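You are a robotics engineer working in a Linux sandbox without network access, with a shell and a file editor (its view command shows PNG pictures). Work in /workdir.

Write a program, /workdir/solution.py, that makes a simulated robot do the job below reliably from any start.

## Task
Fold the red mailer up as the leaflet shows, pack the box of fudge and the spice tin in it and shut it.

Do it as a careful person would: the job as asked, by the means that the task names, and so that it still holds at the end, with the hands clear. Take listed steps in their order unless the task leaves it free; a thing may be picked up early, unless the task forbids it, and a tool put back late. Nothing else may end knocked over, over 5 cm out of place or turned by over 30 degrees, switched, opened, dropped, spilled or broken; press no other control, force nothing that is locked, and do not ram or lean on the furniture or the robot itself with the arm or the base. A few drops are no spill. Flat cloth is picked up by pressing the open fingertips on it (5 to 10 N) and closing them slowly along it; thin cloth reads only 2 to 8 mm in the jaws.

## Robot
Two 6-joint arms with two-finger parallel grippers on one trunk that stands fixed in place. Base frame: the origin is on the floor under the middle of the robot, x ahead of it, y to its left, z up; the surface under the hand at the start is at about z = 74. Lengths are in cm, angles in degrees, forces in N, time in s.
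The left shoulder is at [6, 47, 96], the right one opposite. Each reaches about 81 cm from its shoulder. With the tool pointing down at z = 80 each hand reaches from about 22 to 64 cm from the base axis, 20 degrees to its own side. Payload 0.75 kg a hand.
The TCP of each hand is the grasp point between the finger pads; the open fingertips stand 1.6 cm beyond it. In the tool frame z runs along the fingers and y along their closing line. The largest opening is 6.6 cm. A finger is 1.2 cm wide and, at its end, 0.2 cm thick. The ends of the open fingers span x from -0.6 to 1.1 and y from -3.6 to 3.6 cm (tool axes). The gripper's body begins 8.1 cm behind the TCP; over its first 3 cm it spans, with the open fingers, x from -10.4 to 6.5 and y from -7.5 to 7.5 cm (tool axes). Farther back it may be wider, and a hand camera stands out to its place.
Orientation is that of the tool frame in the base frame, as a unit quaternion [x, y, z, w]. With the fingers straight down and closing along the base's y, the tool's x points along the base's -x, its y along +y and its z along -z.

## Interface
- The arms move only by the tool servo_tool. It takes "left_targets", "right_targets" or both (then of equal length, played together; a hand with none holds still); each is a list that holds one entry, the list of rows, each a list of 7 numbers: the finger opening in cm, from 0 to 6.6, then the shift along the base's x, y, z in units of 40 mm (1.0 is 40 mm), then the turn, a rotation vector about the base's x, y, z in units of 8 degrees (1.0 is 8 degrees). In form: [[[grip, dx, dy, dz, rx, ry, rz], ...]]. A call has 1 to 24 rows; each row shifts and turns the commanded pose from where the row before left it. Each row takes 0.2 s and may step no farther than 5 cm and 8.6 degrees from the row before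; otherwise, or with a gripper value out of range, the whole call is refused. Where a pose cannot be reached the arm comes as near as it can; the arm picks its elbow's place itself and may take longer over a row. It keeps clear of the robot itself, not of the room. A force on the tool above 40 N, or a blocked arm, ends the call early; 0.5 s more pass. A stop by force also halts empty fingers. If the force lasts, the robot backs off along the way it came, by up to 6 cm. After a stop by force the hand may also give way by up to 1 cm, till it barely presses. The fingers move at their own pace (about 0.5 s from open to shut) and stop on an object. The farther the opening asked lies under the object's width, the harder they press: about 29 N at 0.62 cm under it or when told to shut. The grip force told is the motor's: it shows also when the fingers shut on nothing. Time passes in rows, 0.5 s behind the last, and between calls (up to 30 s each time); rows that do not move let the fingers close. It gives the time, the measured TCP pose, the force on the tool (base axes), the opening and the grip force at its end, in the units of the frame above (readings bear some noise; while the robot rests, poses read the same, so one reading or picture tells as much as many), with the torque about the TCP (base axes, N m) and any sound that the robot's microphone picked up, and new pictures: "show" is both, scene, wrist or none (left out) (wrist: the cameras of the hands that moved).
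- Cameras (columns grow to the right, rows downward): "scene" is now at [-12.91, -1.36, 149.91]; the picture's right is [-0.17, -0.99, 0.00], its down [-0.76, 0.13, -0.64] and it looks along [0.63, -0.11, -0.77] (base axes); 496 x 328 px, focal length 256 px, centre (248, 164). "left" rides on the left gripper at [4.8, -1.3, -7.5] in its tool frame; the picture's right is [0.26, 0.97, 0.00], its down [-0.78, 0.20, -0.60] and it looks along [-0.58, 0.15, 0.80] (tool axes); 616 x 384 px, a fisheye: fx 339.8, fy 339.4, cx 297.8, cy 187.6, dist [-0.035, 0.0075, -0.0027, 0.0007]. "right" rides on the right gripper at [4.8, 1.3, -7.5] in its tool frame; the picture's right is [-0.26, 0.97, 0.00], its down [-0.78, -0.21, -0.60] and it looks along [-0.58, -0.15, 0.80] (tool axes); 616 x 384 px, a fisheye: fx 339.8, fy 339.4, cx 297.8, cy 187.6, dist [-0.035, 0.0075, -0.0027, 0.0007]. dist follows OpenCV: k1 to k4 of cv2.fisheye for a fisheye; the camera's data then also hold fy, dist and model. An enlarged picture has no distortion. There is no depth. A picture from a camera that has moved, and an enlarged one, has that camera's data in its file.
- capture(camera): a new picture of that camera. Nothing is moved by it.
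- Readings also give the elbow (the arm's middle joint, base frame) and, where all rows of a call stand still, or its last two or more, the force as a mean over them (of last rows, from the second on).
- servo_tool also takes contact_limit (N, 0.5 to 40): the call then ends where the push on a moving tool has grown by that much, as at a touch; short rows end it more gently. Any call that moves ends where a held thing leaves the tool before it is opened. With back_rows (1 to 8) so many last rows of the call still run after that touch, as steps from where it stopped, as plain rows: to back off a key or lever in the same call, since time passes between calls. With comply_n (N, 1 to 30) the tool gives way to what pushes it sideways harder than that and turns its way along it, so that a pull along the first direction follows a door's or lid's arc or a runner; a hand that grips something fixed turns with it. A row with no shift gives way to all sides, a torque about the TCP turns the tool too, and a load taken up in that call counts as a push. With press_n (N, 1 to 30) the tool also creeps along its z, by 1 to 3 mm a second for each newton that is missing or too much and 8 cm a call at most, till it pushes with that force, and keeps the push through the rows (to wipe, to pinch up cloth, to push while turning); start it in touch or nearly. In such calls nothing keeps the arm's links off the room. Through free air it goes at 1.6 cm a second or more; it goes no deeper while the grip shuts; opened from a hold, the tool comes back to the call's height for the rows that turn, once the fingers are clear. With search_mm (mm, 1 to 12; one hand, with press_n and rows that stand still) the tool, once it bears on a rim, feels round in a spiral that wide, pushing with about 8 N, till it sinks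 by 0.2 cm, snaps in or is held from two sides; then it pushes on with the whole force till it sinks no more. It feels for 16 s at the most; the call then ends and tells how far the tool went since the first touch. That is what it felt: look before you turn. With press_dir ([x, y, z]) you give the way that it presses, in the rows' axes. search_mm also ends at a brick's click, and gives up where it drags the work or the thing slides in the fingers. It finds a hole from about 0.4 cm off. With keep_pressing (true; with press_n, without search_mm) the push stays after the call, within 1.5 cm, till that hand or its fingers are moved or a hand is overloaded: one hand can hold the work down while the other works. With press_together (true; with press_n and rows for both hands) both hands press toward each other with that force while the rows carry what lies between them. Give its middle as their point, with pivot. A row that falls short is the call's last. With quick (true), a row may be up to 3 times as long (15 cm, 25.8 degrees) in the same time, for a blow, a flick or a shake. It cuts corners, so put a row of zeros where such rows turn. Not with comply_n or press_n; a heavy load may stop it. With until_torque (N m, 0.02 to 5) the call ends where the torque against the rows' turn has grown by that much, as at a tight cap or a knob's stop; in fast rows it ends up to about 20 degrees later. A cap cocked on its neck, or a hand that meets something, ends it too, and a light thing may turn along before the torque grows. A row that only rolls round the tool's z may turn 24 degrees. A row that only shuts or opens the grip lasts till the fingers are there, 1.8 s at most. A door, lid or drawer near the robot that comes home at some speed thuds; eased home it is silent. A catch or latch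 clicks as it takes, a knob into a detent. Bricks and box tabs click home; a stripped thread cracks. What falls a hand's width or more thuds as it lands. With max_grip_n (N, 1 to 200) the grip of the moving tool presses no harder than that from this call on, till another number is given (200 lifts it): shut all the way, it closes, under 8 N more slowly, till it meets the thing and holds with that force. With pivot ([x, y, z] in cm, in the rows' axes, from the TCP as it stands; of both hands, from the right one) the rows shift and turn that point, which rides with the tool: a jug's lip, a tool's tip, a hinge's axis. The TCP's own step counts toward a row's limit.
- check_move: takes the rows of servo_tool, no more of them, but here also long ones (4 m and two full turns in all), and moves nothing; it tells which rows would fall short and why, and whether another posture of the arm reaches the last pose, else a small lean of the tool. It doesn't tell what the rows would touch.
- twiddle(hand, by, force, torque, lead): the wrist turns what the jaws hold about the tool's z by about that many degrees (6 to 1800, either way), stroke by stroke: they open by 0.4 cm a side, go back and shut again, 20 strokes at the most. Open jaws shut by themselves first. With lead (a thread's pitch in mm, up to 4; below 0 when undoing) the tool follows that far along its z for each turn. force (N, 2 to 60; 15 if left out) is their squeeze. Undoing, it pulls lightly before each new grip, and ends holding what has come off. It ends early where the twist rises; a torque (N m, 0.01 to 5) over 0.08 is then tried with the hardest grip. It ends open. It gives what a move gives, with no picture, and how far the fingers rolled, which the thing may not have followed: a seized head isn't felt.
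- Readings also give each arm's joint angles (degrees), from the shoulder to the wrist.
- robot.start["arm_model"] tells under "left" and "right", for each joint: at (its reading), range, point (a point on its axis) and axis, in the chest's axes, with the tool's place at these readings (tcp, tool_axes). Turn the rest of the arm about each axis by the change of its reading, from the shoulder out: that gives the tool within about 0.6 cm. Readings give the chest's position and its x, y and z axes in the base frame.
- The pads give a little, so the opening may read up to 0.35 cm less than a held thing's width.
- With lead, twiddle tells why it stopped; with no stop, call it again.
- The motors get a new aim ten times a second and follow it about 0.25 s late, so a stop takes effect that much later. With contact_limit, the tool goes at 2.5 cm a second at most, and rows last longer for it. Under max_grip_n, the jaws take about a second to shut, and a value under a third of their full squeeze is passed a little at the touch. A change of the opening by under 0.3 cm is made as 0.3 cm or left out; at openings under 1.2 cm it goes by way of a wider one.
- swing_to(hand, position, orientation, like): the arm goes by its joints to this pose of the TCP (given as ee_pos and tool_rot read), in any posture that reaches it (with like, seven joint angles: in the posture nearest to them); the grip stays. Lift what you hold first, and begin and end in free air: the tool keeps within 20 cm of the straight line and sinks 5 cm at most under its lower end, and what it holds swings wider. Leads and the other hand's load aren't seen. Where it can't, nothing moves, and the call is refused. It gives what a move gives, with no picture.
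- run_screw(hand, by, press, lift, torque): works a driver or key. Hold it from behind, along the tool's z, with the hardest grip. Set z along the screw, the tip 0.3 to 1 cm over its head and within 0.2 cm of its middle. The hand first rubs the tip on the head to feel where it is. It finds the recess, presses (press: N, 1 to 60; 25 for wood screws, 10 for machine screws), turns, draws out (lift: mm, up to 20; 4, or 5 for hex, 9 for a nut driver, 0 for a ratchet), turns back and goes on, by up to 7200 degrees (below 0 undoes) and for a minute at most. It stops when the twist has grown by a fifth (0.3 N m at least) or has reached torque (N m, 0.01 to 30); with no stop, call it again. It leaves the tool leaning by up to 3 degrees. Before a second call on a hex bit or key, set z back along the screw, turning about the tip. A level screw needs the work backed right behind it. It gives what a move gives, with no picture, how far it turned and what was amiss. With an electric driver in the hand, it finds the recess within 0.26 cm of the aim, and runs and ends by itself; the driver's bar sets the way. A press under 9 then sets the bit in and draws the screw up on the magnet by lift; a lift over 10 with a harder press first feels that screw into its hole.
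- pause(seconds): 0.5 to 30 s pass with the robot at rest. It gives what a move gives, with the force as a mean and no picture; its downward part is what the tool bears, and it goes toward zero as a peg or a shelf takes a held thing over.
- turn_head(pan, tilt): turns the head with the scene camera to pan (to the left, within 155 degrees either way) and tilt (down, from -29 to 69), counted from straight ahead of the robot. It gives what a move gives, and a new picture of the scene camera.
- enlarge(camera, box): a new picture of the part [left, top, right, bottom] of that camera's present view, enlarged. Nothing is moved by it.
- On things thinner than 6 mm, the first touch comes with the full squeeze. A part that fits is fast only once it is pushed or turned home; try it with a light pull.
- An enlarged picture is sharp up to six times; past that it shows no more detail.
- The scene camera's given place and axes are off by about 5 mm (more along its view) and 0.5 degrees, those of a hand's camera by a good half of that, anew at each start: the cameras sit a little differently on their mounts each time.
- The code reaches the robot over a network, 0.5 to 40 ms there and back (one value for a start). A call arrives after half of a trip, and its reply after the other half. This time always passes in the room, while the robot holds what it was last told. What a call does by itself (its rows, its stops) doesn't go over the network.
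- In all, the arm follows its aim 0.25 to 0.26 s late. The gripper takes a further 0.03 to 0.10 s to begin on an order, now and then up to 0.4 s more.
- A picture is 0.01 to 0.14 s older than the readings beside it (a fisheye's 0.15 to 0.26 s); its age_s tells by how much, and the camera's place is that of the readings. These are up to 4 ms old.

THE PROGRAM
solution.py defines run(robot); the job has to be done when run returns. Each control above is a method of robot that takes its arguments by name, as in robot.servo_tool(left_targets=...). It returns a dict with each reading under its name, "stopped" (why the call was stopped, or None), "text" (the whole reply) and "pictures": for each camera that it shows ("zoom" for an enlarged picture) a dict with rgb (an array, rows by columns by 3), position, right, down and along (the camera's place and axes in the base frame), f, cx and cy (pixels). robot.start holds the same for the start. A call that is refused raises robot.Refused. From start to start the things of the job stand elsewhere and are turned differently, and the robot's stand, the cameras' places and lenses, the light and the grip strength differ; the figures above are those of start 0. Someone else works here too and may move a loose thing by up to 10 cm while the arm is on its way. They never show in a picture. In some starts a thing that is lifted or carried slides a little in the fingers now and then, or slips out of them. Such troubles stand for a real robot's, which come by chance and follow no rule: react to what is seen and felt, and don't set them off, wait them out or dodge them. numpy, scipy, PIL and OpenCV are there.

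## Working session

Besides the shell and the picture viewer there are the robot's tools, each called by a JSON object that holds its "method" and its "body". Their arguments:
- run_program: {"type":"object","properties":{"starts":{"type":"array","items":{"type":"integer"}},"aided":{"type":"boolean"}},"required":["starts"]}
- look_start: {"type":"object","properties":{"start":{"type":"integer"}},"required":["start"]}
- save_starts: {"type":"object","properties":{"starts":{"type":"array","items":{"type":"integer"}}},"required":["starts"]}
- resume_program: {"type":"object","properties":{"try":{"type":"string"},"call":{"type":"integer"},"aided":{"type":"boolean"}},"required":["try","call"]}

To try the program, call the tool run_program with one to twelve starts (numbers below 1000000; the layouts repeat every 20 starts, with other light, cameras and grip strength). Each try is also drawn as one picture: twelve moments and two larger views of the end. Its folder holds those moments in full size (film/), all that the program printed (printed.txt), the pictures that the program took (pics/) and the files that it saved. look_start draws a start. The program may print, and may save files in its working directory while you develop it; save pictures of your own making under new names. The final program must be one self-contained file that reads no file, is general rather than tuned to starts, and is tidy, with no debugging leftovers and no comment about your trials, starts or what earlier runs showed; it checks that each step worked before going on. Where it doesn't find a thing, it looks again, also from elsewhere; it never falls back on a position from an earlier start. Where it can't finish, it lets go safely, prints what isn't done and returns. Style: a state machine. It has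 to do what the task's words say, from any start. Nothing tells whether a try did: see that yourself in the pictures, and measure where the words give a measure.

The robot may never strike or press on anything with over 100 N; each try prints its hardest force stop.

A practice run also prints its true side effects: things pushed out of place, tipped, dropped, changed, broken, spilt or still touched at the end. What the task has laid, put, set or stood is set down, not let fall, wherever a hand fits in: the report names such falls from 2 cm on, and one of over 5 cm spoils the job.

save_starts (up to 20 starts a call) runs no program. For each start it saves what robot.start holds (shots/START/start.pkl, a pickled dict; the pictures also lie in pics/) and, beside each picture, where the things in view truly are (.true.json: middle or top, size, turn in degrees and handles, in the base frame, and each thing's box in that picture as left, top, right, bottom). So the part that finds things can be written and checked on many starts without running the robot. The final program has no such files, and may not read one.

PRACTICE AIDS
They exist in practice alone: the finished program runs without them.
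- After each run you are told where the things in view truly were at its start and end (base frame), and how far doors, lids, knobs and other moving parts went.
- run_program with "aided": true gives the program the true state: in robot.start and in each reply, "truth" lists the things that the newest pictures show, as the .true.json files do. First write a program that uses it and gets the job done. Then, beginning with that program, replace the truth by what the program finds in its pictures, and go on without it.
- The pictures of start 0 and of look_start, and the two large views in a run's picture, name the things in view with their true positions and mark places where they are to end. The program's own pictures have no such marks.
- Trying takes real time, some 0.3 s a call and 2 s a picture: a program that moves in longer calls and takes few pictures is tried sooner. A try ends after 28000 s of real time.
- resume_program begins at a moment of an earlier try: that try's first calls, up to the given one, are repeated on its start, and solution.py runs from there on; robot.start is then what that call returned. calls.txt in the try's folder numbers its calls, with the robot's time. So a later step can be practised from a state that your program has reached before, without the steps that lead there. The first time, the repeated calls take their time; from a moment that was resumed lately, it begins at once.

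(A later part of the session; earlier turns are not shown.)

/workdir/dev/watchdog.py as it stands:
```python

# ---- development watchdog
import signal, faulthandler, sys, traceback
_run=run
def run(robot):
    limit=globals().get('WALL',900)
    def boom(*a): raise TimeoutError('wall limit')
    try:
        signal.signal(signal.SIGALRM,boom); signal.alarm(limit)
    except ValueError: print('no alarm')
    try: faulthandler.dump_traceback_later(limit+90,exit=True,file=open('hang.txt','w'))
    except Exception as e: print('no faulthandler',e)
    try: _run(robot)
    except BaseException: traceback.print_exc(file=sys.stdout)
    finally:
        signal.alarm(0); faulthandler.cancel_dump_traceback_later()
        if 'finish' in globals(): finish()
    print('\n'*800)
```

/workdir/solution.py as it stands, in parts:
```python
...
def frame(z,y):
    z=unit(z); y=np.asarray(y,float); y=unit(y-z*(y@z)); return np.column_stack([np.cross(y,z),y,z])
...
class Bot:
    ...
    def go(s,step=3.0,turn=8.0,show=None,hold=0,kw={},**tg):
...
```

View /tmp/top.png

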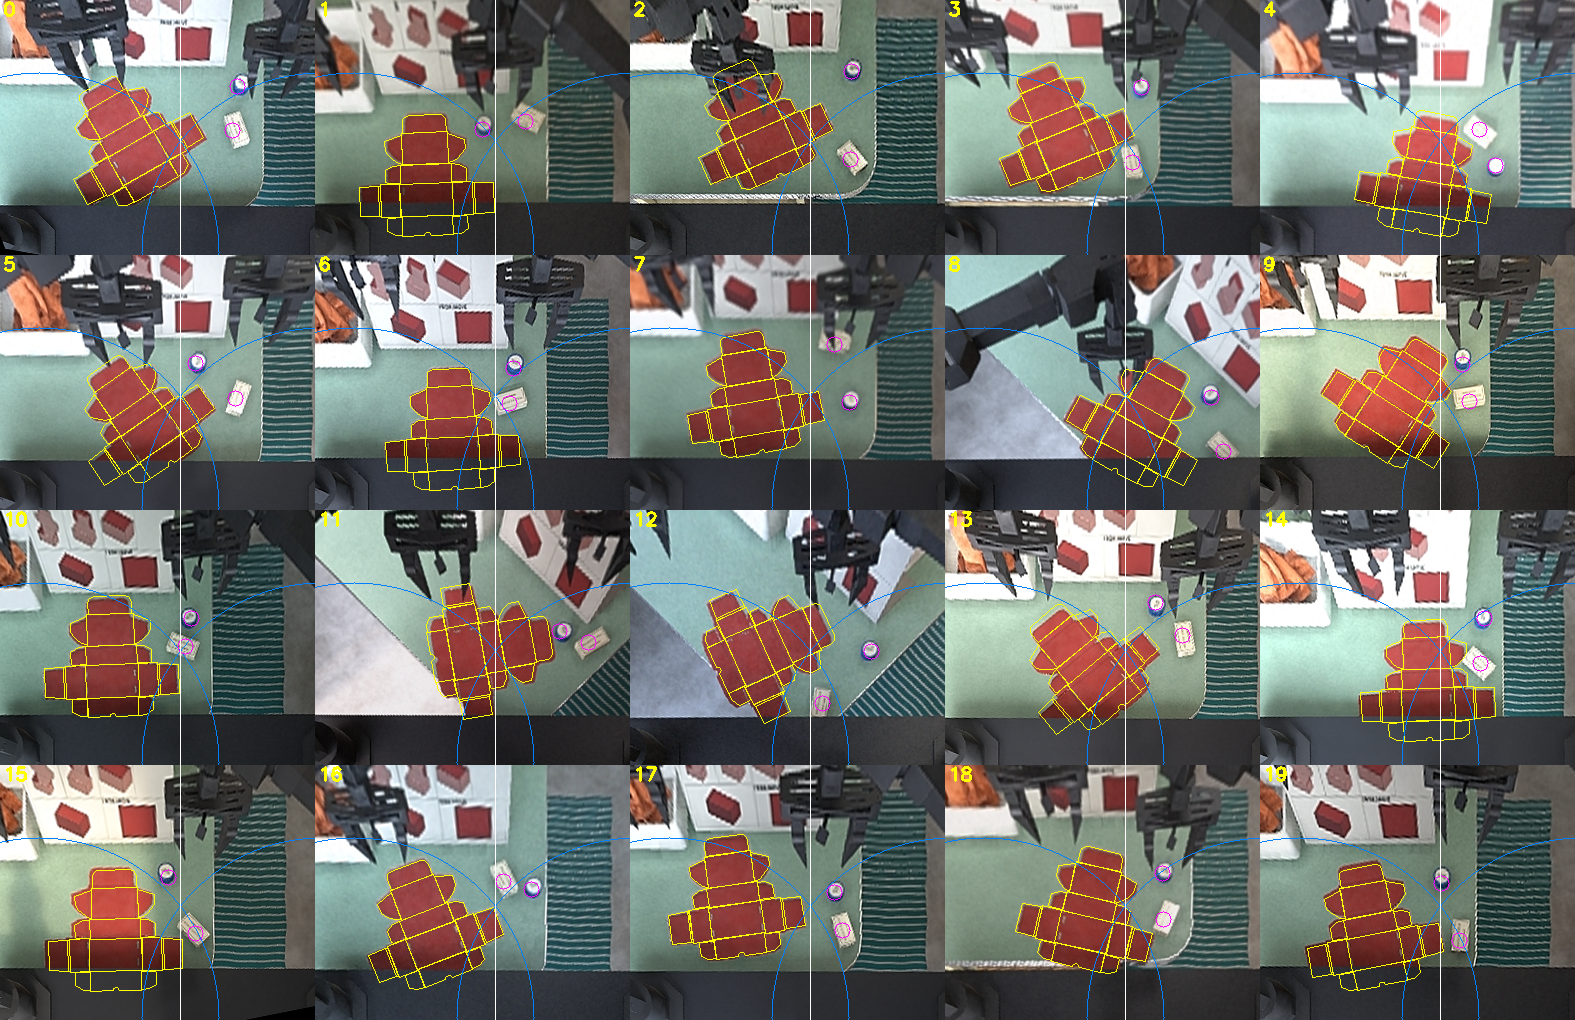

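```bash
cd /workdir/dev; cat e6.py cal4.py; grep -v '^$' ../runs/006_start18/printed.txt | cut -c1-230 | head -60; cat e3.py
```

```text
def run(robot):
    b=Bot(robot); b.scene=robot.start['pictures']['scene']
    c,M=mframe(truth(robot.start))
    rng=np.random.default_rng(int(robot.start['left_ee_pos'][0]*100))
    log=[]
    def rec(kind):
        log.append(dict(kind=kind,cmd=dict(b.cmd),r={k:v for k,v in b.last.items()},M=(c,M)))
    def sample(h):
        while True:
            s=-SIDE[h]
            p=np.array([rng.uniform(26,46),c[1]+s*rng.uniform(11,20),rng.uniform(82,90)])
            az=rng.uniform(0,360); t=rng.uniform(0,45)
            R=rot([np.cos(np.radians(az)),np.sin(np.radians(az)),0],t)@Rz(rng.uniform(-100,100))@DOWN
            if s*R[1,2]>0.1 or R[0,2]>0.4 or R[0,2]<-0.6: continue
            cam=p+R@[4.8,0,-7.5]; al=R@[-0.58,0,0.8]
            if al[2]>-0.3: continue
            g=cam+al*(74-cam[2])/al[2]
            if np.linalg.norm(g-c-M@[0,6,0])>17: continue
            q=joints(b.last,h); ok=True; p0,R0=b.cmd[h]; w=Rot.from_matrix(R@R0.T).as_rotvec()
            for f in np.linspace(0,1,15):
                q=ik(h,p0+(p-p0)*f,Rot.from_rotvec(w*f).as_matrix()@R0,q)
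                if q is None or q[4]<18 or (q<LIM[:,0]+8).any() or (q>LIM[:,1]-8).any() or q[2]<28: ok=False;break
            if ok: return p,R
    b.go(left=([32,c[1]+18,92],DOWN),right=([32,c[1]-22,92],DOWN)); rec('go')
    for i in range(16):
        b.go(left=sample('left'),right=sample('right'),hold=2,show='wrist',step=4); rec('pic')
        if i%4==0:
            for k in range(4):
                d=unit(rng.normal(size=3))*rng.uniform(0.3,2)
                b.go(left=(b.cmd['left'][0]+d,),right=(b.cmd['right'][0]+d,),step=0.5); rec('small')
    pickle.dump(log,open('cal.pkl','wb'))
log=pickle.load(open('/workdir/runs/009_start18/sys.pkl','rb'))
prev=None
for l in log[:76]:
    o=f"{l['kind']:5s}"
    for h in SIDE:
        p=np.array(l['r'][h+'_ee_pos']); R=Rot.from_quat(l['r'][h+'_tool_rot']).as_matrix()
        qm=ik(h,p,R,joints(l['r'],h)); qc=l['traj'][h][-1]
        if h=='left' and prev is not None: d=qc-prev; o+=f' {d[np.abs(d).argmax()]:5.1f}'
        if h=='left': prev=qc
        o+=' |'+' '.join(f'{x:5.1f}' for x in qm-qc)
    print(o)
[[-0.97  0.14 -0.17]
 [ 0.22  0.63 -0.75]
 [ 0.   -0.77 -0.64]]
above t=2.7 | l p=[39.36 37.35 86.09] e=[-0.49  0.28  0.46] er=[-0.5  0.4  0.4] F=[-2.2 -0.6  0.7] g=6.6 | r p=[31.46  2.28 80.35] e=[-0.27 -0.7   0.35] er=[-0.6 -0.2 -0.1] F=[-3.1 -4.6  0.4] g=0.0
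near t=4.1 | l p=[39.33 37.09 80.22] e=[-0.52  0.02  0.59] er=[-0.9  0.8  0.3] F=[-3.   0.1  1.2] g=6.6 | r p=[31.59  2.7  76.47] e=[-0.14 -0.28  0.47] er=[-0.1 -0.5 -0.1] F=[-0.3 -1.6  1.3] g=0.0
press t=6.4 | l p=[39.4  37.08 80.18] e=[-0.45  0.01  0.55] er=[-0.9  0.7  0.4] F=[-1.7 -0.5  1.5] g=6.6 | r p=[31.63  2.78 76.07] e=[0. 0. 0.] er=[0. 0. 0.] F=[-1.4 -3.8  8.1] g=0.0
press t=10.1 | l p=[39.35 37.08 78.23] e=[0. 0. 0.] er=[0. 0. 0.] F=[-3.  -1.   2.5] g=6.6 | r p=[31.63  2.79 76.07] e=[0.   0.01 0.  ] er=[-0.   0.   0.1] F=[-1.3 -3.6  9.1] g=0.0
 M=[34.3, 13.8, 74.1] -103.0 tilt 0
in t=11.7 | l p=[39.48 36.88 77.96] e=[0. 0. 0.] er=[0. 0. 0.] F=[-2.2  9.8 11.7] g=6.53 | r p=[31.65  2.79 76.07] e=[0.02 0.01 0.  ] er=[-0.   0.   0.1] F=[-1.2 -3.2  8. ] g=0.0
 M=[34.3, 13.8, 74.1] -103.0 tilt 0
in t=13.2 | l p=[39.09 35.58 78.  ] e=[0. 0. 0.] er=[0. 0. 0.] F=[1.6 2.1 0.9] g=6.6 | r p=[31.64  2.81 76.07] e=[0.01 0.03 0.  ] er=[-0.   0.   0.1] F=[-2.2 -5.1  9.2] g=0.0
 M=[34.3, 13.8, 74.1] -103.0 tilt 0
in t=14.7 | l p=[38.98 34.83 78.02] e=[0. 0. 0.] er=[0. 0. 0.] F=[ 2.3 -0.5 -0.3] g=6.6 | r p=[31.64  2.83 76.07] e=[0.01 0.05 0.  ] er=[-0.   0.   0.1] F=[-3.6 -6.5 10.6] g=0.0
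 M=[34.3, 13.8, 74.1] -103.0 tilt 0
in t=16.3 | l p=[39.18 34.71 77.98] e=[0. 0. 0.] er=[0. 0. 0.] F=[ 1.9 10.3  9.4] g=6.55 | r p=[31.66  2.83 76.07] e=[0.03 0.05 0.  ] er=[-0.  -0.1  0.1] F=[-4.  -7.4  9.7] g=0.0
 M=[34.3, 13.8, 74.1] -103.0 tilt 0
in t=17.8 | l p=[39.23 34.5  77.98] e=[0. 0. 0.] er=[0. 0. 0.] F=[ 4.6 15.2  6.4] g=6.6 | r p=[31.66  2.73 76.07] e=[ 0.03 -0.05  0.  ] er=[-0.2 -0.1  0.1] F=[-2.4 -8.3 13.2] g=0.0
 M=[34.4, 13.7, 74.1] -104.0 tilt 0
in t=19.3 | l p=[38.74 32.95 77.98] e=[0. 0. 0.] er=[0. 0. 0.] F=[3.5 8.3 5.6] g=6.6 | r p=[31.7   2.69 76.08] e=[ 0.07 -0.09  0.01] er=[-0.2 -0.1  0.1] F=[-2.4 -4.9  6.8] g=0.0
 M=[34.0, 12.1, 74.2] -103.0 tilt 0
 M=[34.0, 12.1, 74.2] -103.0 tilt 0
lift t=20.9 | l p=[38.61 32.97 78.12] e=[-0.09  0.21 -0.66] er=[0.1 0.3 0.4] F=[ 5.5  9.9 -2.5] g=6.6 | r p=[31.71  2.69 76.08] e=[ 0.08 -0.09  0.01] er=[-0.4 -0.1  0.2] F=[-2.8 -7.7 10.2] g=0.0
 M=[34.0, 12.1, 74.2] -103.0 tilt 0
lift t=22.4 | l p=[38.6  32.86 78.87] e=[-0.05  0.3  -0.71] er=[0.6 0.3 0.2] F=[ 4.9  9.4 -1.4] g=6.6 | r p=[31.71  2.67 76.08] e=[ 0.08 -0.11  0.01] er=[-0.4 -0.1  0.2] F=[-3.6 -6.5  8.7] g=0.0
 M=[34.0, 12.1, 74.1] -103.0 tilt 0 | left inner wall 4.1 | left wall top 3.9
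lift t=23.9 | l p=[38.1  31.82 79.6 ] e=[-0.51 -0.55 -0.78] er=[-0.1  1.  -0.6] F=[ 2.1 -0.2 -2.5] g=6.6 | r p=[31.71  2.7  76.08] e=[ 0.08 -0.08  0.01] er=[-0.2 -0.1  0.2] F=[-1.7 -4.   9.1] g=0.0
 M=[34.0, 12.1, 74.2] -103.0 tilt 0 | left inner wall 0.8 | left wall top 0.7
lift t=25.5 | l p=[38.08 31.54 80.46] e=[-0.48 -0.63 -0.72] er=[-0.1  1.  -0.6] F=[ 3.8  0.3 -2.2] g=6.6 | r p=[31.72  2.72 76.09] e=[ 0.09 -0.06  0.02] er=[-0.2 -0.1  0.2] F=[-1.  -4.   9.5] g=0.0
 M=[34.0, 12.1, 74.2] -103.0 tilt 0 | left inner wall 0.8 | left wall top 0.7
 M=[34.0, 12.1, 74.2] -103.0 tilt 0 | left inner wall 0.8 | left wall top 0.7
def run(robot):
    b=Bot(robot); b.scene=robot.start['pictures']['scene']
    c,M=mframe(truth(robot.start))
    W=lambda u,v,z: c+M@np.array([u,v,z])
    U,V,Z=M.T
    RL=frame(-Z,-U)
    RR=frame(-Z,-U)
    tip=np.array([0.25,-3.4,1.6])
    b.go(left=(W(-5,0,10),RL,0),right=(W(24,0,8)-RR@tip,RR,6.6)); b.say('above')
    b.go(left=(W(-5,0,3),),right=(W(24,0,1.5)-RR@tip,),step=1.5); b.say('near')
    for i in range(12):
        b.go(left=(b.cmd['left'][0]-0.25*Z,),right=(b.cmd['right'][0]-0.25*Z,)); b.say('down')
    report(b.zoom(W(10,0,0),14))
    b.go(right=(b.cmd['right'][0]+0.8*Z,),show='wrist'); b.say('up')
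    for i in range(10):
        b.go(right=(b.cmd['right'][0]-0.3*U,)); b.say('in')
    report(b.zoom(W(10,0,0),14))
    for i in range(8):
        b.go(right=(b.cmd['right'][0]+0.4*Z-0.1*U,),show='wrist' if i%2 else None); b.say('lift')
        if i%2: report(b.zoom(W(10,0,0),14))
```

```bash
mkdir -p /workdir/src && cd /workdir/src && cat > a_core.py <<'E'
import cv2
import numpy as np
from scipy.optimize import least_squares
from scipy.spatial.transform import Rotation

# --------------------------------------------------------------------------
# Geometry (cm and degrees throughout)
# --------------------------------------------------------------------------
TABLE = 74.0
UP = np.array([0.0, 0.0, 1.0])
HANDS = ("left", "right")


class Trouble(Exception):
    """A step did not go as planned."""


def unit(v):
    v = np.asarray(v, float)
    return v / np.linalg.norm(v)


def sind(a):
    return np.sin(np.radians(a))


def cosd(a):
    return np.cos(np.radians(a))


def wrap(a, period=360.0):
    return (a + period / 2) % period - period / 2


def rot_x(a):
    c, s = cosd(a), sind(a)
    return np.array([[1, 0, 0], [0, c, -s], [0, s, c]])


def rot_y(a):
    c, s = cosd(a), sind(a)
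    return np.array([[c, 0, s], [0, 1, 0], [-s, 0, c]])


def rot_z(a):
    c, s = cosd(a), sind(a)
    return np.array([[c, -s, 0], [s, c, 0], [0, 0, 1]])


def from_rotvec(w):
    return cv2.Rodrigues(np.radians(np.asarray(w, float)))[0]


def to_rotvec(R):
    return np.degrees(Rotation.from_matrix(R).as_rotvec())


def tool_frame(z, y):
    """Tool axes with the fingers along z and closing as nearly along y as can be."""
    z = unit(z)
    y = unit(np.asarray(y, float) - z * (z @ y))
    return np.column_stack([np.cross(y, z), y, z])


def between(a, b, step=1.0, turn=6.0):
    """Poses on the straight way from pose a (left out) to pose b."""
    w = to_rotvec(b[1] @ a[1].T)
    n = max(1, int(np.ceil(max(np.linalg.norm(b[0] - a[0]) / step, np.linalg.norm(w) / turn) - 1e-6)))
    return [(a[0] + (b[0] - a[0]) * k / n, from_rotvec(w * k / n) @ a[1]) for k in range(1, n + 1)]


# --------------------------------------------------------------------------
# Arm kinematics
# --------------------------------------------------------------------------
MIRROR = {"left": -1.0, "right": 1.0}
SHOULDER = {"left": np.array([6.0, 47.0, 96.0]), "right": np.array([6.0, -47.0, 96.0])}
UPPER_ARM = np.array([6.0, 0.0, 30.0])
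FOREARM = 30.0
WRIST_TO_TCP = 20.0
FLANGE = np.array([[0.0, 0, 1], [0, 1, 0], [-1, 0, 0]])
JOINT_RANGE = np.array([[-170, 170], [-100, 66], [16, 172], [-168, 168], [9, 121], [-168, 168]], float)


def arm_chain(hand, q):
    """TCP, tool axes, joint axes and a point on each joint axis."""
    s = MIRROR[hand]
    waist = rot_z(s * q[0])
    upper = waist @ rot_y(q[1])
    fore = upper @ rot_y(q[2] - 90)
    rolled = fore @ rot_x(s * q[3])
    bent = rolled @ rot_y(q[4])
    elbow = SHOULDER[hand] + upper @ UPPER_ARM
    wrist = elbow + FOREARM * fore[:, 0]
    axes = np.array([s * UP, waist[:, 1], waist[:, 1], s * fore[:, 0], rolled[:, 1], s * bent[:, 0]])
    points = np.array([SHOULDER[hand], SHOULDER[hand], elbow, wrist, wrist, wrist])
    return wrist + WRIST_TO_TCP * bent[:, 0], bent @ rot_x(s * q[5]) @ FLANGE, axes, points


def forward(hand, q):
    return arm_chain(hand, q)[:2]


def inverse(hand, p, R):
    """Joint angles for a pose (elbow up, wrist bent forward), or None if it is too far."""
    s = MIRROR[hand]
    w = p - WRIST_TO_TCP * R[:, 2] - SHOULDER[hand]
    a, d = np.linalg.norm(UPPER_ARM), np.linalg.norm(w)
    if not 10.0 < d < a + FOREARM - 0.01:
        return None
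    waist = np.degrees(np.arctan2(w[1], w[0]))
    rise = np.degrees(np.arcsin(w[2] / d))
    upper = rise + np.degrees(np.arccos((a * a + d * d - FOREARM**2) / (2 * a * d)))
    fore = rise - np.degrees(np.arccos((FOREARM**2 + d * d - a * a) / (2 * FOREARM * d)))
    shoulder = np.degrees(np.arctan2(UPPER_ARM[2], UPPER_ARM[0])) - upper
    W = (rot_z(waist) @ rot_y(-fore)).T @ R @ FLANGE.T
    wrist = np.degrees([np.arctan2(W[1, 0], -W[2, 0]), np.arccos(np.clip(W[0, 0], -1, 1)), np.arctan2(W[0, 1], W[0, 2])])
    return np.array([s * waist, shoulder, 90 - fore - shoulder, s * wrist[0], wrist[1], s * wrist[2]])


def joint_margin(q):
    """Degrees left to the nearest end of the joints' working ranges."""
    return -99.0 if q is None else float(min((q - JOINT_RANGE[:, 0]).min(), (JOINT_RANGE[:, 1] - q).min()))

E
cat > b_arms.py <<'E'

# --------------------------------------------------------------------------
# Moving the soft arms precisely
# --------------------------------------------------------------------------
STICTION = np.array([0.15, 0.96, 0.40, 0.22, 0.27, 0.21])
CREEP = np.array([0.1, 0.04, 0.14, 0.25, 0.4, 0.5])
ROW_SHIFT, ROW_TURN = 4.9, 8.4
OPEN, SHUT = 6.6, 0.0


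def sag(hand, q):
    """How far gravity draws each joint from its aim."""
    _, R, axes, points = arm_chain(hand, q)
    lever = np.cross(-UP, axes)
    upper, fore, tool = lever @ (points[2] - points[1]) / 30, lever @ (points[3] - points[2]) / 30, lever @ R[:, 2]
    return np.array([0, 0.67 * upper[1] + 0.98 * fore[1], 0.35 * fore[2], 0.43 * tool[3], 0.47 * tool[4], 0])


class Arm:
    """One arm: what it was told, where it is, and what its readings are off by."""

    def __init__(self, hand, reading):
        self.hand = hand
        self.zero = np.zeros(6)
        self.mount = np.zeros(6)
        self.lag = np.zeros(6)
        self.sent = (np.array(reading[hand + "_ee_pos"]), Rotation.from_quat(reading[hand + "_tool_rot"]).as_matrix())
        self.time = reading["t"]
        self.read(reading)
        self.grip = min(OPEN, self.width)
        self.goal = self.q.copy()
        self.learn()

    def read(self, reading):
        self.read_pose = (np.array(reading[self.hand + "_ee_pos"]),
                          Rotation.from_quat(reading[self.hand + "_tool_rot"]).as_matrix())
        q = inverse(self.hand, *self.read_pose)
        self.q = np.delete(reading[self.hand + "_joint angles"], 2) if q is None else q
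        self.force = np.array(reading[self.hand + "_wrist_force"])
        self.width = reading[self.hand + "_grip_width"]

    @property
    def pose(self):
        """Where the tool truly is."""
        return forward(self.hand, self.q + self.zero)

    @property
    def target(self):
        """Where the tool was last meant to go."""
        return forward(self.hand, self.goal + self.zero)

    def learn(self):
        """With the hand in free air: note the offset between commands and the motors' aim."""
        p, R = forward(self.hand, self.q - self.lag - sag(self.hand, self.q))
        self.offset = (p - self.sent[0], self.sent[1].T @ R)

    def rest(self, until):
        """Standing joints creep toward their aim."""
        eased = self.lag * np.exp(-CREEP * max(0.0, until - self.time))
        self.goal = self.goal + eased - self.lag
        self.lag, self.time = eased, until

    def solve(self, p, R):
        q = inverse(self.hand, p, R)
        if joint_margin(q) < -3:
            raise Trouble(f"the {self.hand} hand cannot reach {np.round(p, 1)}")
        return q - self.zero

    def joint_way(self, pose, step=4.0, turn=7.0):
        """Poses on the way there by the joints."""
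        a, b = self.goal + self.zero, self.solve(*pose) + self.zero
        probe = [forward(self.hand, a + (b - a) * k / 8) for k in range(9)]
        n = 8 * max(max(np.linalg.norm(y[0] - x[0]) / step, np.linalg.norm(to_rotvec(y[1] @ x[1].T)) / turn)
                    for x, y in zip(probe, probe[1:]))
        n = max(1, int(np.ceil(max(n, np.abs(b - a).max() / 12))))
        return [forward(self.hand, a + (b - a) * k / n) for k in range(1, n + 1)]

    def aims(self, poses):
        """Commanded poses that lead the joints by their friction; the first only takes up the slack."""
        joints = [self.solve(*pose[:2]) for pose in poses]
        out = []
        for k, q in enumerate(joints):
            step = q - self.goal
            self.lag = np.where(np.abs(step) > 0.02, -np.sign(step) * STICTION, self.lag)
            for aim in ([self.goal, q] if k == 0 else [q]):
                p, R = forward(self.hand, aim - self.lag - sag(self.hand, aim))
                out.append((p - self.offset[0], R @ self.offset[1].T))
            self.goal = q
        return out


class Rig:
    """Both arms and the cameras."""

    def __init__(self, robot):
        self.robot = robot
        self.reply = robot.start
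        self.arms = {hand: Arm(hand, robot.start) for hand in HANDS}

    def __getitem__(self, hand):
        return self.arms[hand]

    def call(self, tool, **arguments):
        self.reply = getattr(self.robot, tool)(**arguments)
        if "left_ee_pos" in self.reply:
            for arm in self.arms.values():
                arm.read(self.reply)
        return self.reply

    def follow(self, ways, free=False, settle=0, **options):
        """Lead the hands through lists of true poses (p, R) or (p, R, grip), one pose a row.

        free says that the hands end in free air. Returns why the motion was stopped, or None.
        """
        count = max(map(len, ways.values()))
        aims, grips, rows = {}, {}, {hand: [] for hand in ways}
        for hand, way in ways.items():
            for pose in way:
                self[hand].solve(*pose[:2])
        for hand, way in ways.items():
            arm = self[hand]
            way = list(way) + [way[-1]] * (count - len(way) + settle)
            arm.rest(self.reply["t"])
            aims[hand], grips[hand] = arm.aims(way), [arm.grip]
            for pose in way:
                grips[hand].append(pose[2] if len(pose) > 2 else grips[hand][-1])
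        for k in range(count + settle + 1):
            parts = max(len(between(self[h].sent, aims[h][k], ROW_SHIFT, ROW_TURN)) for h in ways)
            for hand in ways:
                arm, (p, R) = self[hand], aims[hand][k]
                row = [grips[hand][k], *((p - arm.sent[0]) / 4 / parts), *(to_rotvec(R @ arm.sent[1].T) / 8 / parts)]
                rows[hand] += [[float(x) for x in row]] * parts
                arm.sent, arm.grip = (p, R), grips[hand][k]
        total, show = len(rows[hand]), options.pop("show", None)
        size = int(np.ceil(total / np.ceil(total / 24)))
        for first in range(0, total, size):
            batch = {hand + "_targets": [rows[hand][first:first + size]] for hand in ways}
            if show and first + size >= total:
                batch["show"] = show
            if self.call("servo_tool", **batch, **options)["stopped"]:
                for arm in self.arms.values():
                    arm.goal, arm.lag = arm.q.copy(), np.zeros(6)
                    arm.learn()
                break
        for hand in ways:
            arm = self[hand]
            arm.time = self.reply["t"]
            if free or options.get("press_n"):
                arm.goal = arm.q.copy()
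                arm.learn()
        return self.reply["stopped"]

    def line(self, hand, *poses, step=1.0, turn=6.0, **options):
        """Straight lines from pose to pose."""
        way, last = [], self[hand].target
        for pose in poses:
            way += [part + tuple(pose[2:]) for part in between(last, pose, step, turn)]
            last = pose
        return self.follow({hand: way}, **options)

    def travel(self, goals, **options):
        """Through free air by the joints."""
        ways = {hand: [part + tuple(pose[2:]) for part in self[hand].joint_way(pose[:2])] for hand, pose in goals.items()}
        return self.follow(ways, free=True, **options)

    def press(self, hand, force, direction=-UP, rows=6, **options):
        """Creep along a direction until the hand pushes with this force."""
        arm = self[hand]
        self.call("servo_tool", **{hand + "_targets": [[[float(arm.grip)] + [0.0] * 6] * rows]},
                  press_n=force, press_dir=[float(x) for x in direction], **options)
        arm.goal, arm.time = arm.q.copy(), self.reply["t"]
        arm.learn()
        return self.reply["stopped"]

E
cat > c_model.py <<'E'

# --------------------------------------------------------------------------
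# The mailer: panels of the blank in its own axes (u across, v toward the lid)
# --------------------------------------------------------------------------
CARD = 0.28
SIDES = {"L": -1.0, "R": 1.0}


def build_panels():
    """name: (parent, point on the crease, crease axis, outline)."""

    def both(half):
        return half + [(-u, v) for u, v in half[::-1]]

    panels = {
        "base": (None, None, None, both([(8.83, -5.4), (8.83, 5.4)])),
        "front": ("base", (0, -5.4), (-1, 0), both([(0.4, -10.85), (0.85, -11.2), (1.1, -11.9), (8.48, -11.9), (8.48, -5.4)])),
        "back": ("base", (0, 5.4), (1, 0), both([(8.48, 5.4), (8.48, 11.9)])),
        "lid": ("back", (0, 11.9), (1, 0), both([(7.75, 11.9), (7.75, 22.38)])),
        "flap": ("lid", (0, 22.38), (1, 0),
                 both([(7.25, 22.38), (7.25, 26.1), (7.05, 27.0), (6.6, 27.65), (5.95, 28.1), (5.1, 28.28)])),
    }
    ear = [(8.48, 5.75), (13.1, 5.75), (13.45, 6.1), (13.45, 10.1), (11.0, 11.55), (8.48, 11.65)]
    wing = [(7.75, 12.2), (8.6, 12.35), (9.7, 12.85), (11.0, 13.85), (12.2, 15.1), (13.3, 16.55), (13.3, 19.8), (7.75, 21.75)]
    for side, s in SIDES.items():
        for name, parent, outline in (
            ("back ear", "back", ear),
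            ("front ear", "front", [(u, -v) for u, v in ear]),
            ("outer", "base", [(8.83, -5.52), (15.33, -5.52), (15.33, 5.52), (8.83, 5.52)]),
            ("top", "outer " + side, [(15.33, -5.12), (16.02, -5.12), (16.02, 5.12), (15.33, 5.12)]),
            ("inner", "top " + side, [(16.02, -5.12), (22.28, -4.85), (22.28, 4.85), (16.02, 5.12)]),
            ("wing", "lid", wing),
        ):
            panels[f"{name} {side}"] = (parent, (s * outline[0][0], 0), (0, -s), [(s * u, v) for u, v in outline])
    return panels


PANELS = build_panels()


class Mailer:
    """Where the mailer lies and how far each crease is folded."""

    def __init__(self, x, y, yaw, angles=None):
        self.x, self.y, self.yaw = x, y, yaw
        self.angles = dict.fromkeys(PANELS, 0.0) | (angles or {})

    @property
    def axes(self):
        return rot_z(self.yaw)

    def at(self, u, v, height=0.0):
        return np.array([self.x, self.y, TABLE]) + self.axes @ [u, v, height]

    def panel_poses(self):
        """For each panel, (R, t) that take its flat mid-plane points to the base frame."""
        poses = {}
        for name, (parent, point, axis, _) in PANELS.items():
            if parent is None:
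                poses[name] = (self.axes, self.at(0, 0, CARD / 2))
            else:
                R, t = poses[parent]
                fold, crease = from_rotvec(self.angles[name] * np.array([*axis, 0.0])), np.array([*point, 0.0])
                poses[name] = (R @ fold, t + R @ (crease - fold @ crease))
        return poses


def flat_outline(step=0.5):
    """Points and outward normals along the rim of the flat blank."""
    outlines = [np.array(panel[3], "f4") for panel in PANELS.values()]
    points, normals = [], []
    for outline in outlines:
        turn = np.sign(cv2.contourArea(outline, True))
        for a, b in zip(outline.astype(float), np.roll(outline, -1, 0).astype(float)):
            count = max(1, int(np.linalg.norm(b - a) / step))
            normal = turn * unit([b[1] - a[1], a[0] - b[0]])
            for k in range(count):
                p = a + (b - a) * (k + 0.5) / count
                covered = any(cv2.pointPolygonTest(o, tuple(p + 0.45 * normal), False) >= 0 for o in outlines)
                on_tab = abs(p[0]) > 22 and 1.5 < abs(p[1]) < 4.2
                if not covered and not on_tab:
                    points.append([*p, CARD])
                    normals.append([*normal, 0.0])
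    return np.array(points), np.array(normals)


RIM_POINTS, RIM_NORMALS = flat_outline()

E
cat > d_calib.py <<'E'

# --------------------------------------------------------------------------
# Cameras and calibration against the flat blank
# --------------------------------------------------------------------------
def project(camera, points):
    """Pixel places of points."""
    d = np.asarray(points) - camera["position"]
    x, y, z = d @ camera["right"], d @ camera["down"], d @ camera["along"]
    if camera.get("model") == "fisheye":
        r = np.hypot(x, y) + 1e-9
        angle = np.arctan2(r, z)
        scale = angle * np.polyval([*camera["dist"][::-1], 1.0], angle * angle) / r
        return np.stack([camera["cx"] + camera["f"] * x * scale, camera["cy"] + camera["fy"] * y * scale], -1) - 0.5
    z = np.maximum(z, 1e-3)
    return np.stack([camera["cx"] + camera["f"] * x / z, camera["cy"] + camera["f"] * y / z], -1) - 0.5


def shifted(camera, x):
    """The camera moved by x[:3] and turned about its own place by the rotation vector x[3:]."""
    R = from_rotvec(x[3:])
    return {**camera, "position": np.asarray(camera["position"]) + x[:3],
            **{axis: R @ np.asarray(camera[axis]) for axis in ("right", "down", "along")}}


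def sample(image, xy):
    return cv2.remap(image, xy[..., 0].astype("f4"), xy[..., 1].astype("f4"), cv2.INTER_LINEAR,
                     borderMode=cv2.BORDER_CONSTANT, borderValue=np.nan)


def fit_camera(picture, blank, reaches=(45, 40, 30, 20, 12, 8, 5, 4, 4)):
    """Shift of a camera that lays the blank's rim on the red-to-green edges, and its covariance."""
    smooth = cv2.GaussianBlur(picture["rgb"].astype("f4"), (0, 0), 0.7)
    red, green = smooth[..., 0].copy(), smooth[..., 1].copy()
    redness = (red - green) / (red + green + 20)
    points, normals = blank.at(0, 0) + RIM_POINTS @ blank.axes.T, RIM_NORMALS @ blank.axes.T
    x = np.zeros(6)
    for reach in reaches:
        camera = shifted(picture, x)
        start = project(camera, points)
        along = project(camera, points + 0.05 * np.cross(UP, normals)) - start
        across = np.stack([along[:, 1], -along[:, 0]], 1) / (np.linalg.norm(along, axis=1, keepdims=True) + 1e-9)
        across *= np.sign(((project(camera, points + 0.05 * normals) - start) * across).sum(1, keepdims=True))
        steps = np.arange(-reach - 4, reach + 4.1, 0.5)
        xy = start[:, None] + steps[None, :, None] * across[:, None]
        profile, r, g = sample(redness, xy), sample(red, xy), sample(green, xy)
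        k = np.arange(len(steps) - 16)
        fits = (profile[:, k + 2] > 0.22) & (profile[:, k + 14] < 0.1) & (g[:, k + 14] > np.maximum(1.06 * r[:, k + 14], 60))
        score = np.where(fits, np.nan_to_num(profile[:, k + 6] - profile[:, k + 10]), 0)
        score *= np.exp(-0.5 * (steps[k + 8] / (0.8 * reach)) ** 2)
        found = np.flatnonzero(score.max(1) > 0.04)
        if len(found) < 30:
            return None
        best = score.argmax(1)[found]
        part = profile[found[:, None], best[:, None] + np.arange(2, 15)]
        weight = np.clip((part - part[:, -1:]) / (part[:, :1] - part[:, -1:]), 0, 1)
        edge = start[found] + (steps[best + 2] + 0.5 * (np.nansum(weight, 1) - 0.5))[:, None] * across[found]
        prior = (2.0 if reach > 25 else 0.1) / np.array([3, 3, 3, 5, 5, 5])

        def misfit(y):
            return np.r_[((project(shifted(picture, y), points[found]) - edge) * across[found]).sum(1), y * prior]

        solution = least_squares(misfit, x, loss="cauchy", f_scale=max(1, reach / 5), max_nfev=12)
        x = solution.x
    if np.median(np.abs(solution.fun)) > 0.7:
        return None
    return x, np.linalg.inv(solution.jac.T @ solution.jac)


def hand_camera(arm, picture, q, zero, mount):
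    """The shift of a hand camera from its given place, for joint zeros and a mounting error."""
    p, R = forward(arm.hand, q)
    true_p, true_R = forward(arm.hand, q + zero)
    place = true_p + true_R @ (R.T @ (picture["position"] - p) + mount[:3])
    return np.r_[place - picture["position"], to_rotvec(true_R @ from_rotvec(mount[3:]) @ R.T)]


def calibrate(rig, views, blank, doubt=(0.6, 0.6, 1.0)):
    """Find joint zeros, camera mounts and the blank's true place from (hand, joints, picture) views."""
    fitted = []
    for hand, q, picture in views:
        fit = fit_camera(picture, blank)
        if fit is not None:
            spread = 0.36 * fit[1] + np.diag([0.02**2] * 3 + [0.06**2] * 3)
            fitted.append((hand, q, picture, fit[0], np.linalg.cholesky(np.linalg.inv(spread)).T))
    scale = np.r_[np.tile([0.7, 0.7, 0.7, 1.5, 2, 3, 0.25, 0.25, 0.25, 0.35, 0.35, 0.35], 2), doubt]

    def misfit(x):
        out = [x / scale]
        for hand, q, picture, seen, weight in fitted:
            own = x[:12] if hand == "left" else x[12:24]
            shift = hand_camera(rig[hand], picture, q, own[:6], own[6:])
            back = rot_z(-x[26])
            place = blank.at(0, 0) + back @ (picture["position"] + shift[:3] - blank.at(0, 0) - [x[24], x[25], 0])
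            out.append(weight @ (np.r_[place - picture["position"], to_rotvec(back @ from_rotvec(shift[3:]))] - seen))
        return np.concatenate(out)

    solution = least_squares(misfit, np.zeros(27), loss="soft_l1", f_scale=2.0, max_nfev=15)
    x = solution.x
    for hand, own in (("left", x[:12]), ("right", x[12:24])):
        rig[hand].zero, rig[hand].mount = own[:6], own[6:]
    errors = np.abs(solution.fun[27:]).reshape(-1, 6).max(1)
    good = {hand: sum(f[0] == hand and e < 6 for f, e in zip(fitted, errors)) for hand in HANDS}
    return Mailer(blank.x + x[24], blank.y + x[25], blank.yaw + x[26]), good

E
cat > ../dev/aid.py <<'E'

# ---- development aids
import os, pickle, json
np.set_printoptions(precision=2, suppress=True, linewidth=220)
NUM=int(os.getcwd().split('start')[-1].split('_')[0]) if 'start' in os.getcwd() else 0
NAMES={'front wall':'front','back wall':'back','lid':'lid','tuck flap':'flap'}
for _w,_s in (('left','L'),('right','R')):
    for _a,_b in (('back ear','back ear'),('front ear','front ear'),('outer wall','outer'),('wall top','top'),('inner wall','inner'),('lid wing','wing')): NAMES[f'{_w} {_a}']=f'{_b} {_s}'
def truth(r): return {NAMES.get(t['name'].replace('red mailer ',''),t['name']):t for t in r.get('truth',[])}
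def true_mailer(r):
    T=truth(r); m=T['red mailer']; return Mailer(*m['centre'][:2],m['yaw'],{n:t['now'] for n,t in T.items() if 'now' in t})
def report(r,tag=''):
    T=truth(r); o=tag
    if 'red mailer' in T: m=T['red mailer']; o+=f" M={m['centre']} {m['yaw']} tilt {m['tilt']}"
    for n in sorted(T):
        if 'now' in T[n] and abs(T[n]['now'])>0.25: o+=f" | {n} {T[n]['now']}"
    print(o)
def say(rig,tag='',hands=HANDS):
    o=f"{tag} t={rig.reply['t']}"
    for h in hands:
        a=rig[h]; o+=f" | {h[0]} p={a.pose[0]} e={a.pose[0]-a.target[0]} F={a.force} g={a.width}"
    if rig.reply.get('stopped'): o+=' STOP '+str(rig.reply['stopped'])
    for l in rig.reply['text'].split('\n'):
        if not any(l.startswith(k) for k in ('t:','left_','right_','chest','head','left joints','right joints','picture')): o+='\n    >> '+l[:300]
    print(o)
def zoom(rig,centre,radius):
    c=rig.robot.start['pictures']['scene']; x,y=project(c,centre); r=c['f']*radius/((centre-c['position'])@c['along'])
    box=[max(0,x-r*1.5),max(0,y-r),min(496,x+r*1.5),min(328,y+r)]
    return rig.robot.enlarge(camera='scene',box=[int(round(b)) for b in box])
DOWN=tool_frame(-UP,np.array([0,1.0,0]))
def dev_calibrate(rig,blank,doubt=(0.1,0.1,0.4)):
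    views=[]
    c=blank.at(0,2)
    for k,(roll,tx,ty,z) in enumerate([(0,0,0,90),(55,0,10,86),(55,25,-10,88),(-35,10,-15,85),(-35,-15,15,89)]):
        goals={}
        for h in HANDS:
            s=-MIRROR[h]
            R=rot_x(-s*tx)@rot_y(ty)@rot_z(-s*roll)@DOWN
            p=np.array([c[0]-1-3*(roll<0),c[1]+s*(16 if roll>0 else 12),z])
            for i in range(30):
                if joint_margin(inverse(h,p,R))>6: break
                p=p+unit((SHOULDER[h]-p)*[1,1,0])
            goals[h]=(p,R,OPEN)
        rig.travel(goals,settle=2,show='wrist')
        for h in HANDS: views.append((h,rig[h].q.copy(),rig.reply['pictures'][h]))
    t=time.time(); blank,good=calibrate(rig,views,blank,doubt)
    print('calibrated',good,round(time.time()-t,1),[ (rig[h].zero,rig[h].mount) for h in HANDS],blank.x,blank.y,blank.yaw)
    return blank
import time
E
cat > ../dev/e8.py <<'E'

WALL=700
def run(robot):
    rig=Rig(robot); m=dev_calibrate(rig,true_mailer(robot.start))
    U,V,Z=m.axes.T; L,Rr=rig['left'],rig['right']
    mode=NUM//20
    tilt={0:8,1:8,2:20,3:8}[mode]; pre={0:0.5,1:0.9,2:0.5,3:0.25}[mode]
    tip=np.array([0.25,3.3,1.6])
    RL=from_rotvec(-tilt*V)@tool_frame(-Z,-U); RR=from_rotvec(15*V)@tool_frame(-Z,-U)
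    P=lambda p,R=RL:(p-R@tip,R)
    v=8.0; hinge=m.at(-8.48,v,0.14); Lr=4.97
    rig.travel({'left':(*P(m.at(-15,v,4)),OPEN),'right':(m.at(9,v,5)-RR@[0.25,0,1.6],RR,SHUT)}); say(rig,'above')
    rig.line('right',(m.at(9,v,0.8)-RR@[0.25,0,1.6],RR),free=True); say(rig,'near',['right'])
    rig.press('right',15,keep_pressing=True); say(rig,'hold',['right']); print('holder tip',m.axes.T@(Rr.pose[0]+Rr.pose[1]@[0.25,0,1.6]-m.at(0,0)))
    where=lambda: m.axes.T@(L.pose[0]+L.pose[1]@tip-m.at(0,0))
    z0=0.2*sind(tilt)
    for A in (15,30,50,70,90):
        rig.line('left',P(m.at(-14.3,v,4)),step=3,free=True)
        rig.line('left',P(m.at(-14.3,v,0.8)),free=True); say(rig,'near',['left']); print(where())
        rig.line('left',P(m.at(-14.3,v,z0-0.2)),step=0.4); say(rig,'down',['left']); print(where())
        rig.line('left',P(m.at(-13.45+pre,v,z0-0.1)),step=0.3); say(rig,'edge',['left']); print(where())
        arc=lambda a,r: hinge+r*(-U*cosd(a)+Z*sind(a))
        for a0 in range(0,A,15 if A<40 else 30):
            a1=min(A,a0+(15 if A<40 else 30))
            rig.follow({'left':[P(arc(a,Lr-pre)) for a in np.arange(a0+3,a1+1,3)]},show='wrist'); say(rig,f'lift {a1}',['left']); print(where()); report(rig.reply)
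        rig.line('left',P(arc(a1,Lr+1.5)),P(arc(a1,Lr+1.5)+2*Z-3*U),step=0.7,free=True,show='wrist'); report(rig.reply,f'released from {A}')
        T=truth(zoom(rig,m.at(-10,8),10)); a=T['back ear L']['now']; print('SET',A,a,T['red mailer']['centre'],T['red mailer']['yaw'])
        if a>3:
            rig.line('left',P(arc(a,3.5)+Z*3.5),P(arc(a,3.5)+Z*1.0),P(m.at(-12.5,v,0.2)),P(m.at(-12.5,v,4)),step=0.7,free=True,show='wrist'); report(rig.reply,'flattened')
E
cat > ../dev/build.sh <<'E'
#!/bin/bash
cd /workdir; cat src/[a-y]_*.py dev/aid.py "$@" dev/watchdog.py > solution.py; python3 -m py_compile solution.py && echo built
E
chmod +x ../dev/build.sh; cd /workdir; dev/build.sh dev/e8.py
cat > /tmp/t.py <<'E'
exec(open('/workdir/solution.py').read().split('# ---- development watchdog')[0])
log=pickle.load(open('/workdir/runs/008_start18/cal.pkl','rb'))
class Rb: start=log[0]['r']
rig=Rig(Rb); views=[]
for l in [l for l in log if l['kind']=='pic'][:5]:
    for h in HANDS:
        rig[h].read(l['r']); views.append((h,rig[h].q.copy(),l['r']['pictures'][h]))
t=time.time(); b,g=calibrate(rig,views,Mailer(34.2,13.7,-103)); print(time.time()-t,b.x,b.y,b.yaw,g,[(rig[h].zero,rig[h].mount) for h in HANDS])
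views=[]
for l in [l for l in log if l['kind']=='pic']:
    for h in HANDS:
        rig[h].read(l['r']); views.append((h,rig[h].q.copy(),l['r']['pictures'][h]))
t=time.time(); b,g=calibrate(rig,views,Mailer(34.2,13.7,-103)); print(time.time()-t,b.x,b.y,b.yaw,g,[(rig[h].zero,rig[h].mount) for h in HANDS])
E
python3 /tmp/t.py
```

```text
built
1.2094626426696777 34.56000358887586 13.409193085358005 -103.47882202869754 {'left': np.int64(5), 'right': np.int64(5)} [(array([ 0.61,  0.2 , -0.57, -0.29, -0.16,  1.12]), array([ 0.06,  0.  , -0.26,  0.44, -0.01, -0.02])), (array([-0.47,  0.01, -0.18,  0.22,  0.86, -3.8 ]), array([-0.31, -0.26, -0.13,  0.03, -0.14, -0.02]))]
3.5035970211029053 34.547258992805745 13.442201023552142 -103.51298681201838 {'left': np.int64(16), 'right': np.int64(16)} [(array([ 0.57,  0.09, -0.42, -0.18, -0.54,  0.96]), array([ 0.1 ,  0.01, -0.27,  0.46,  0.32, -0.  ])), (array([-0.48,  0.2 , -0.2 ,  0.29,  0.66, -3.75]), array([-0.3 , -0.2 , -0.31,  0.04, -0.08, -0.07]))]
```

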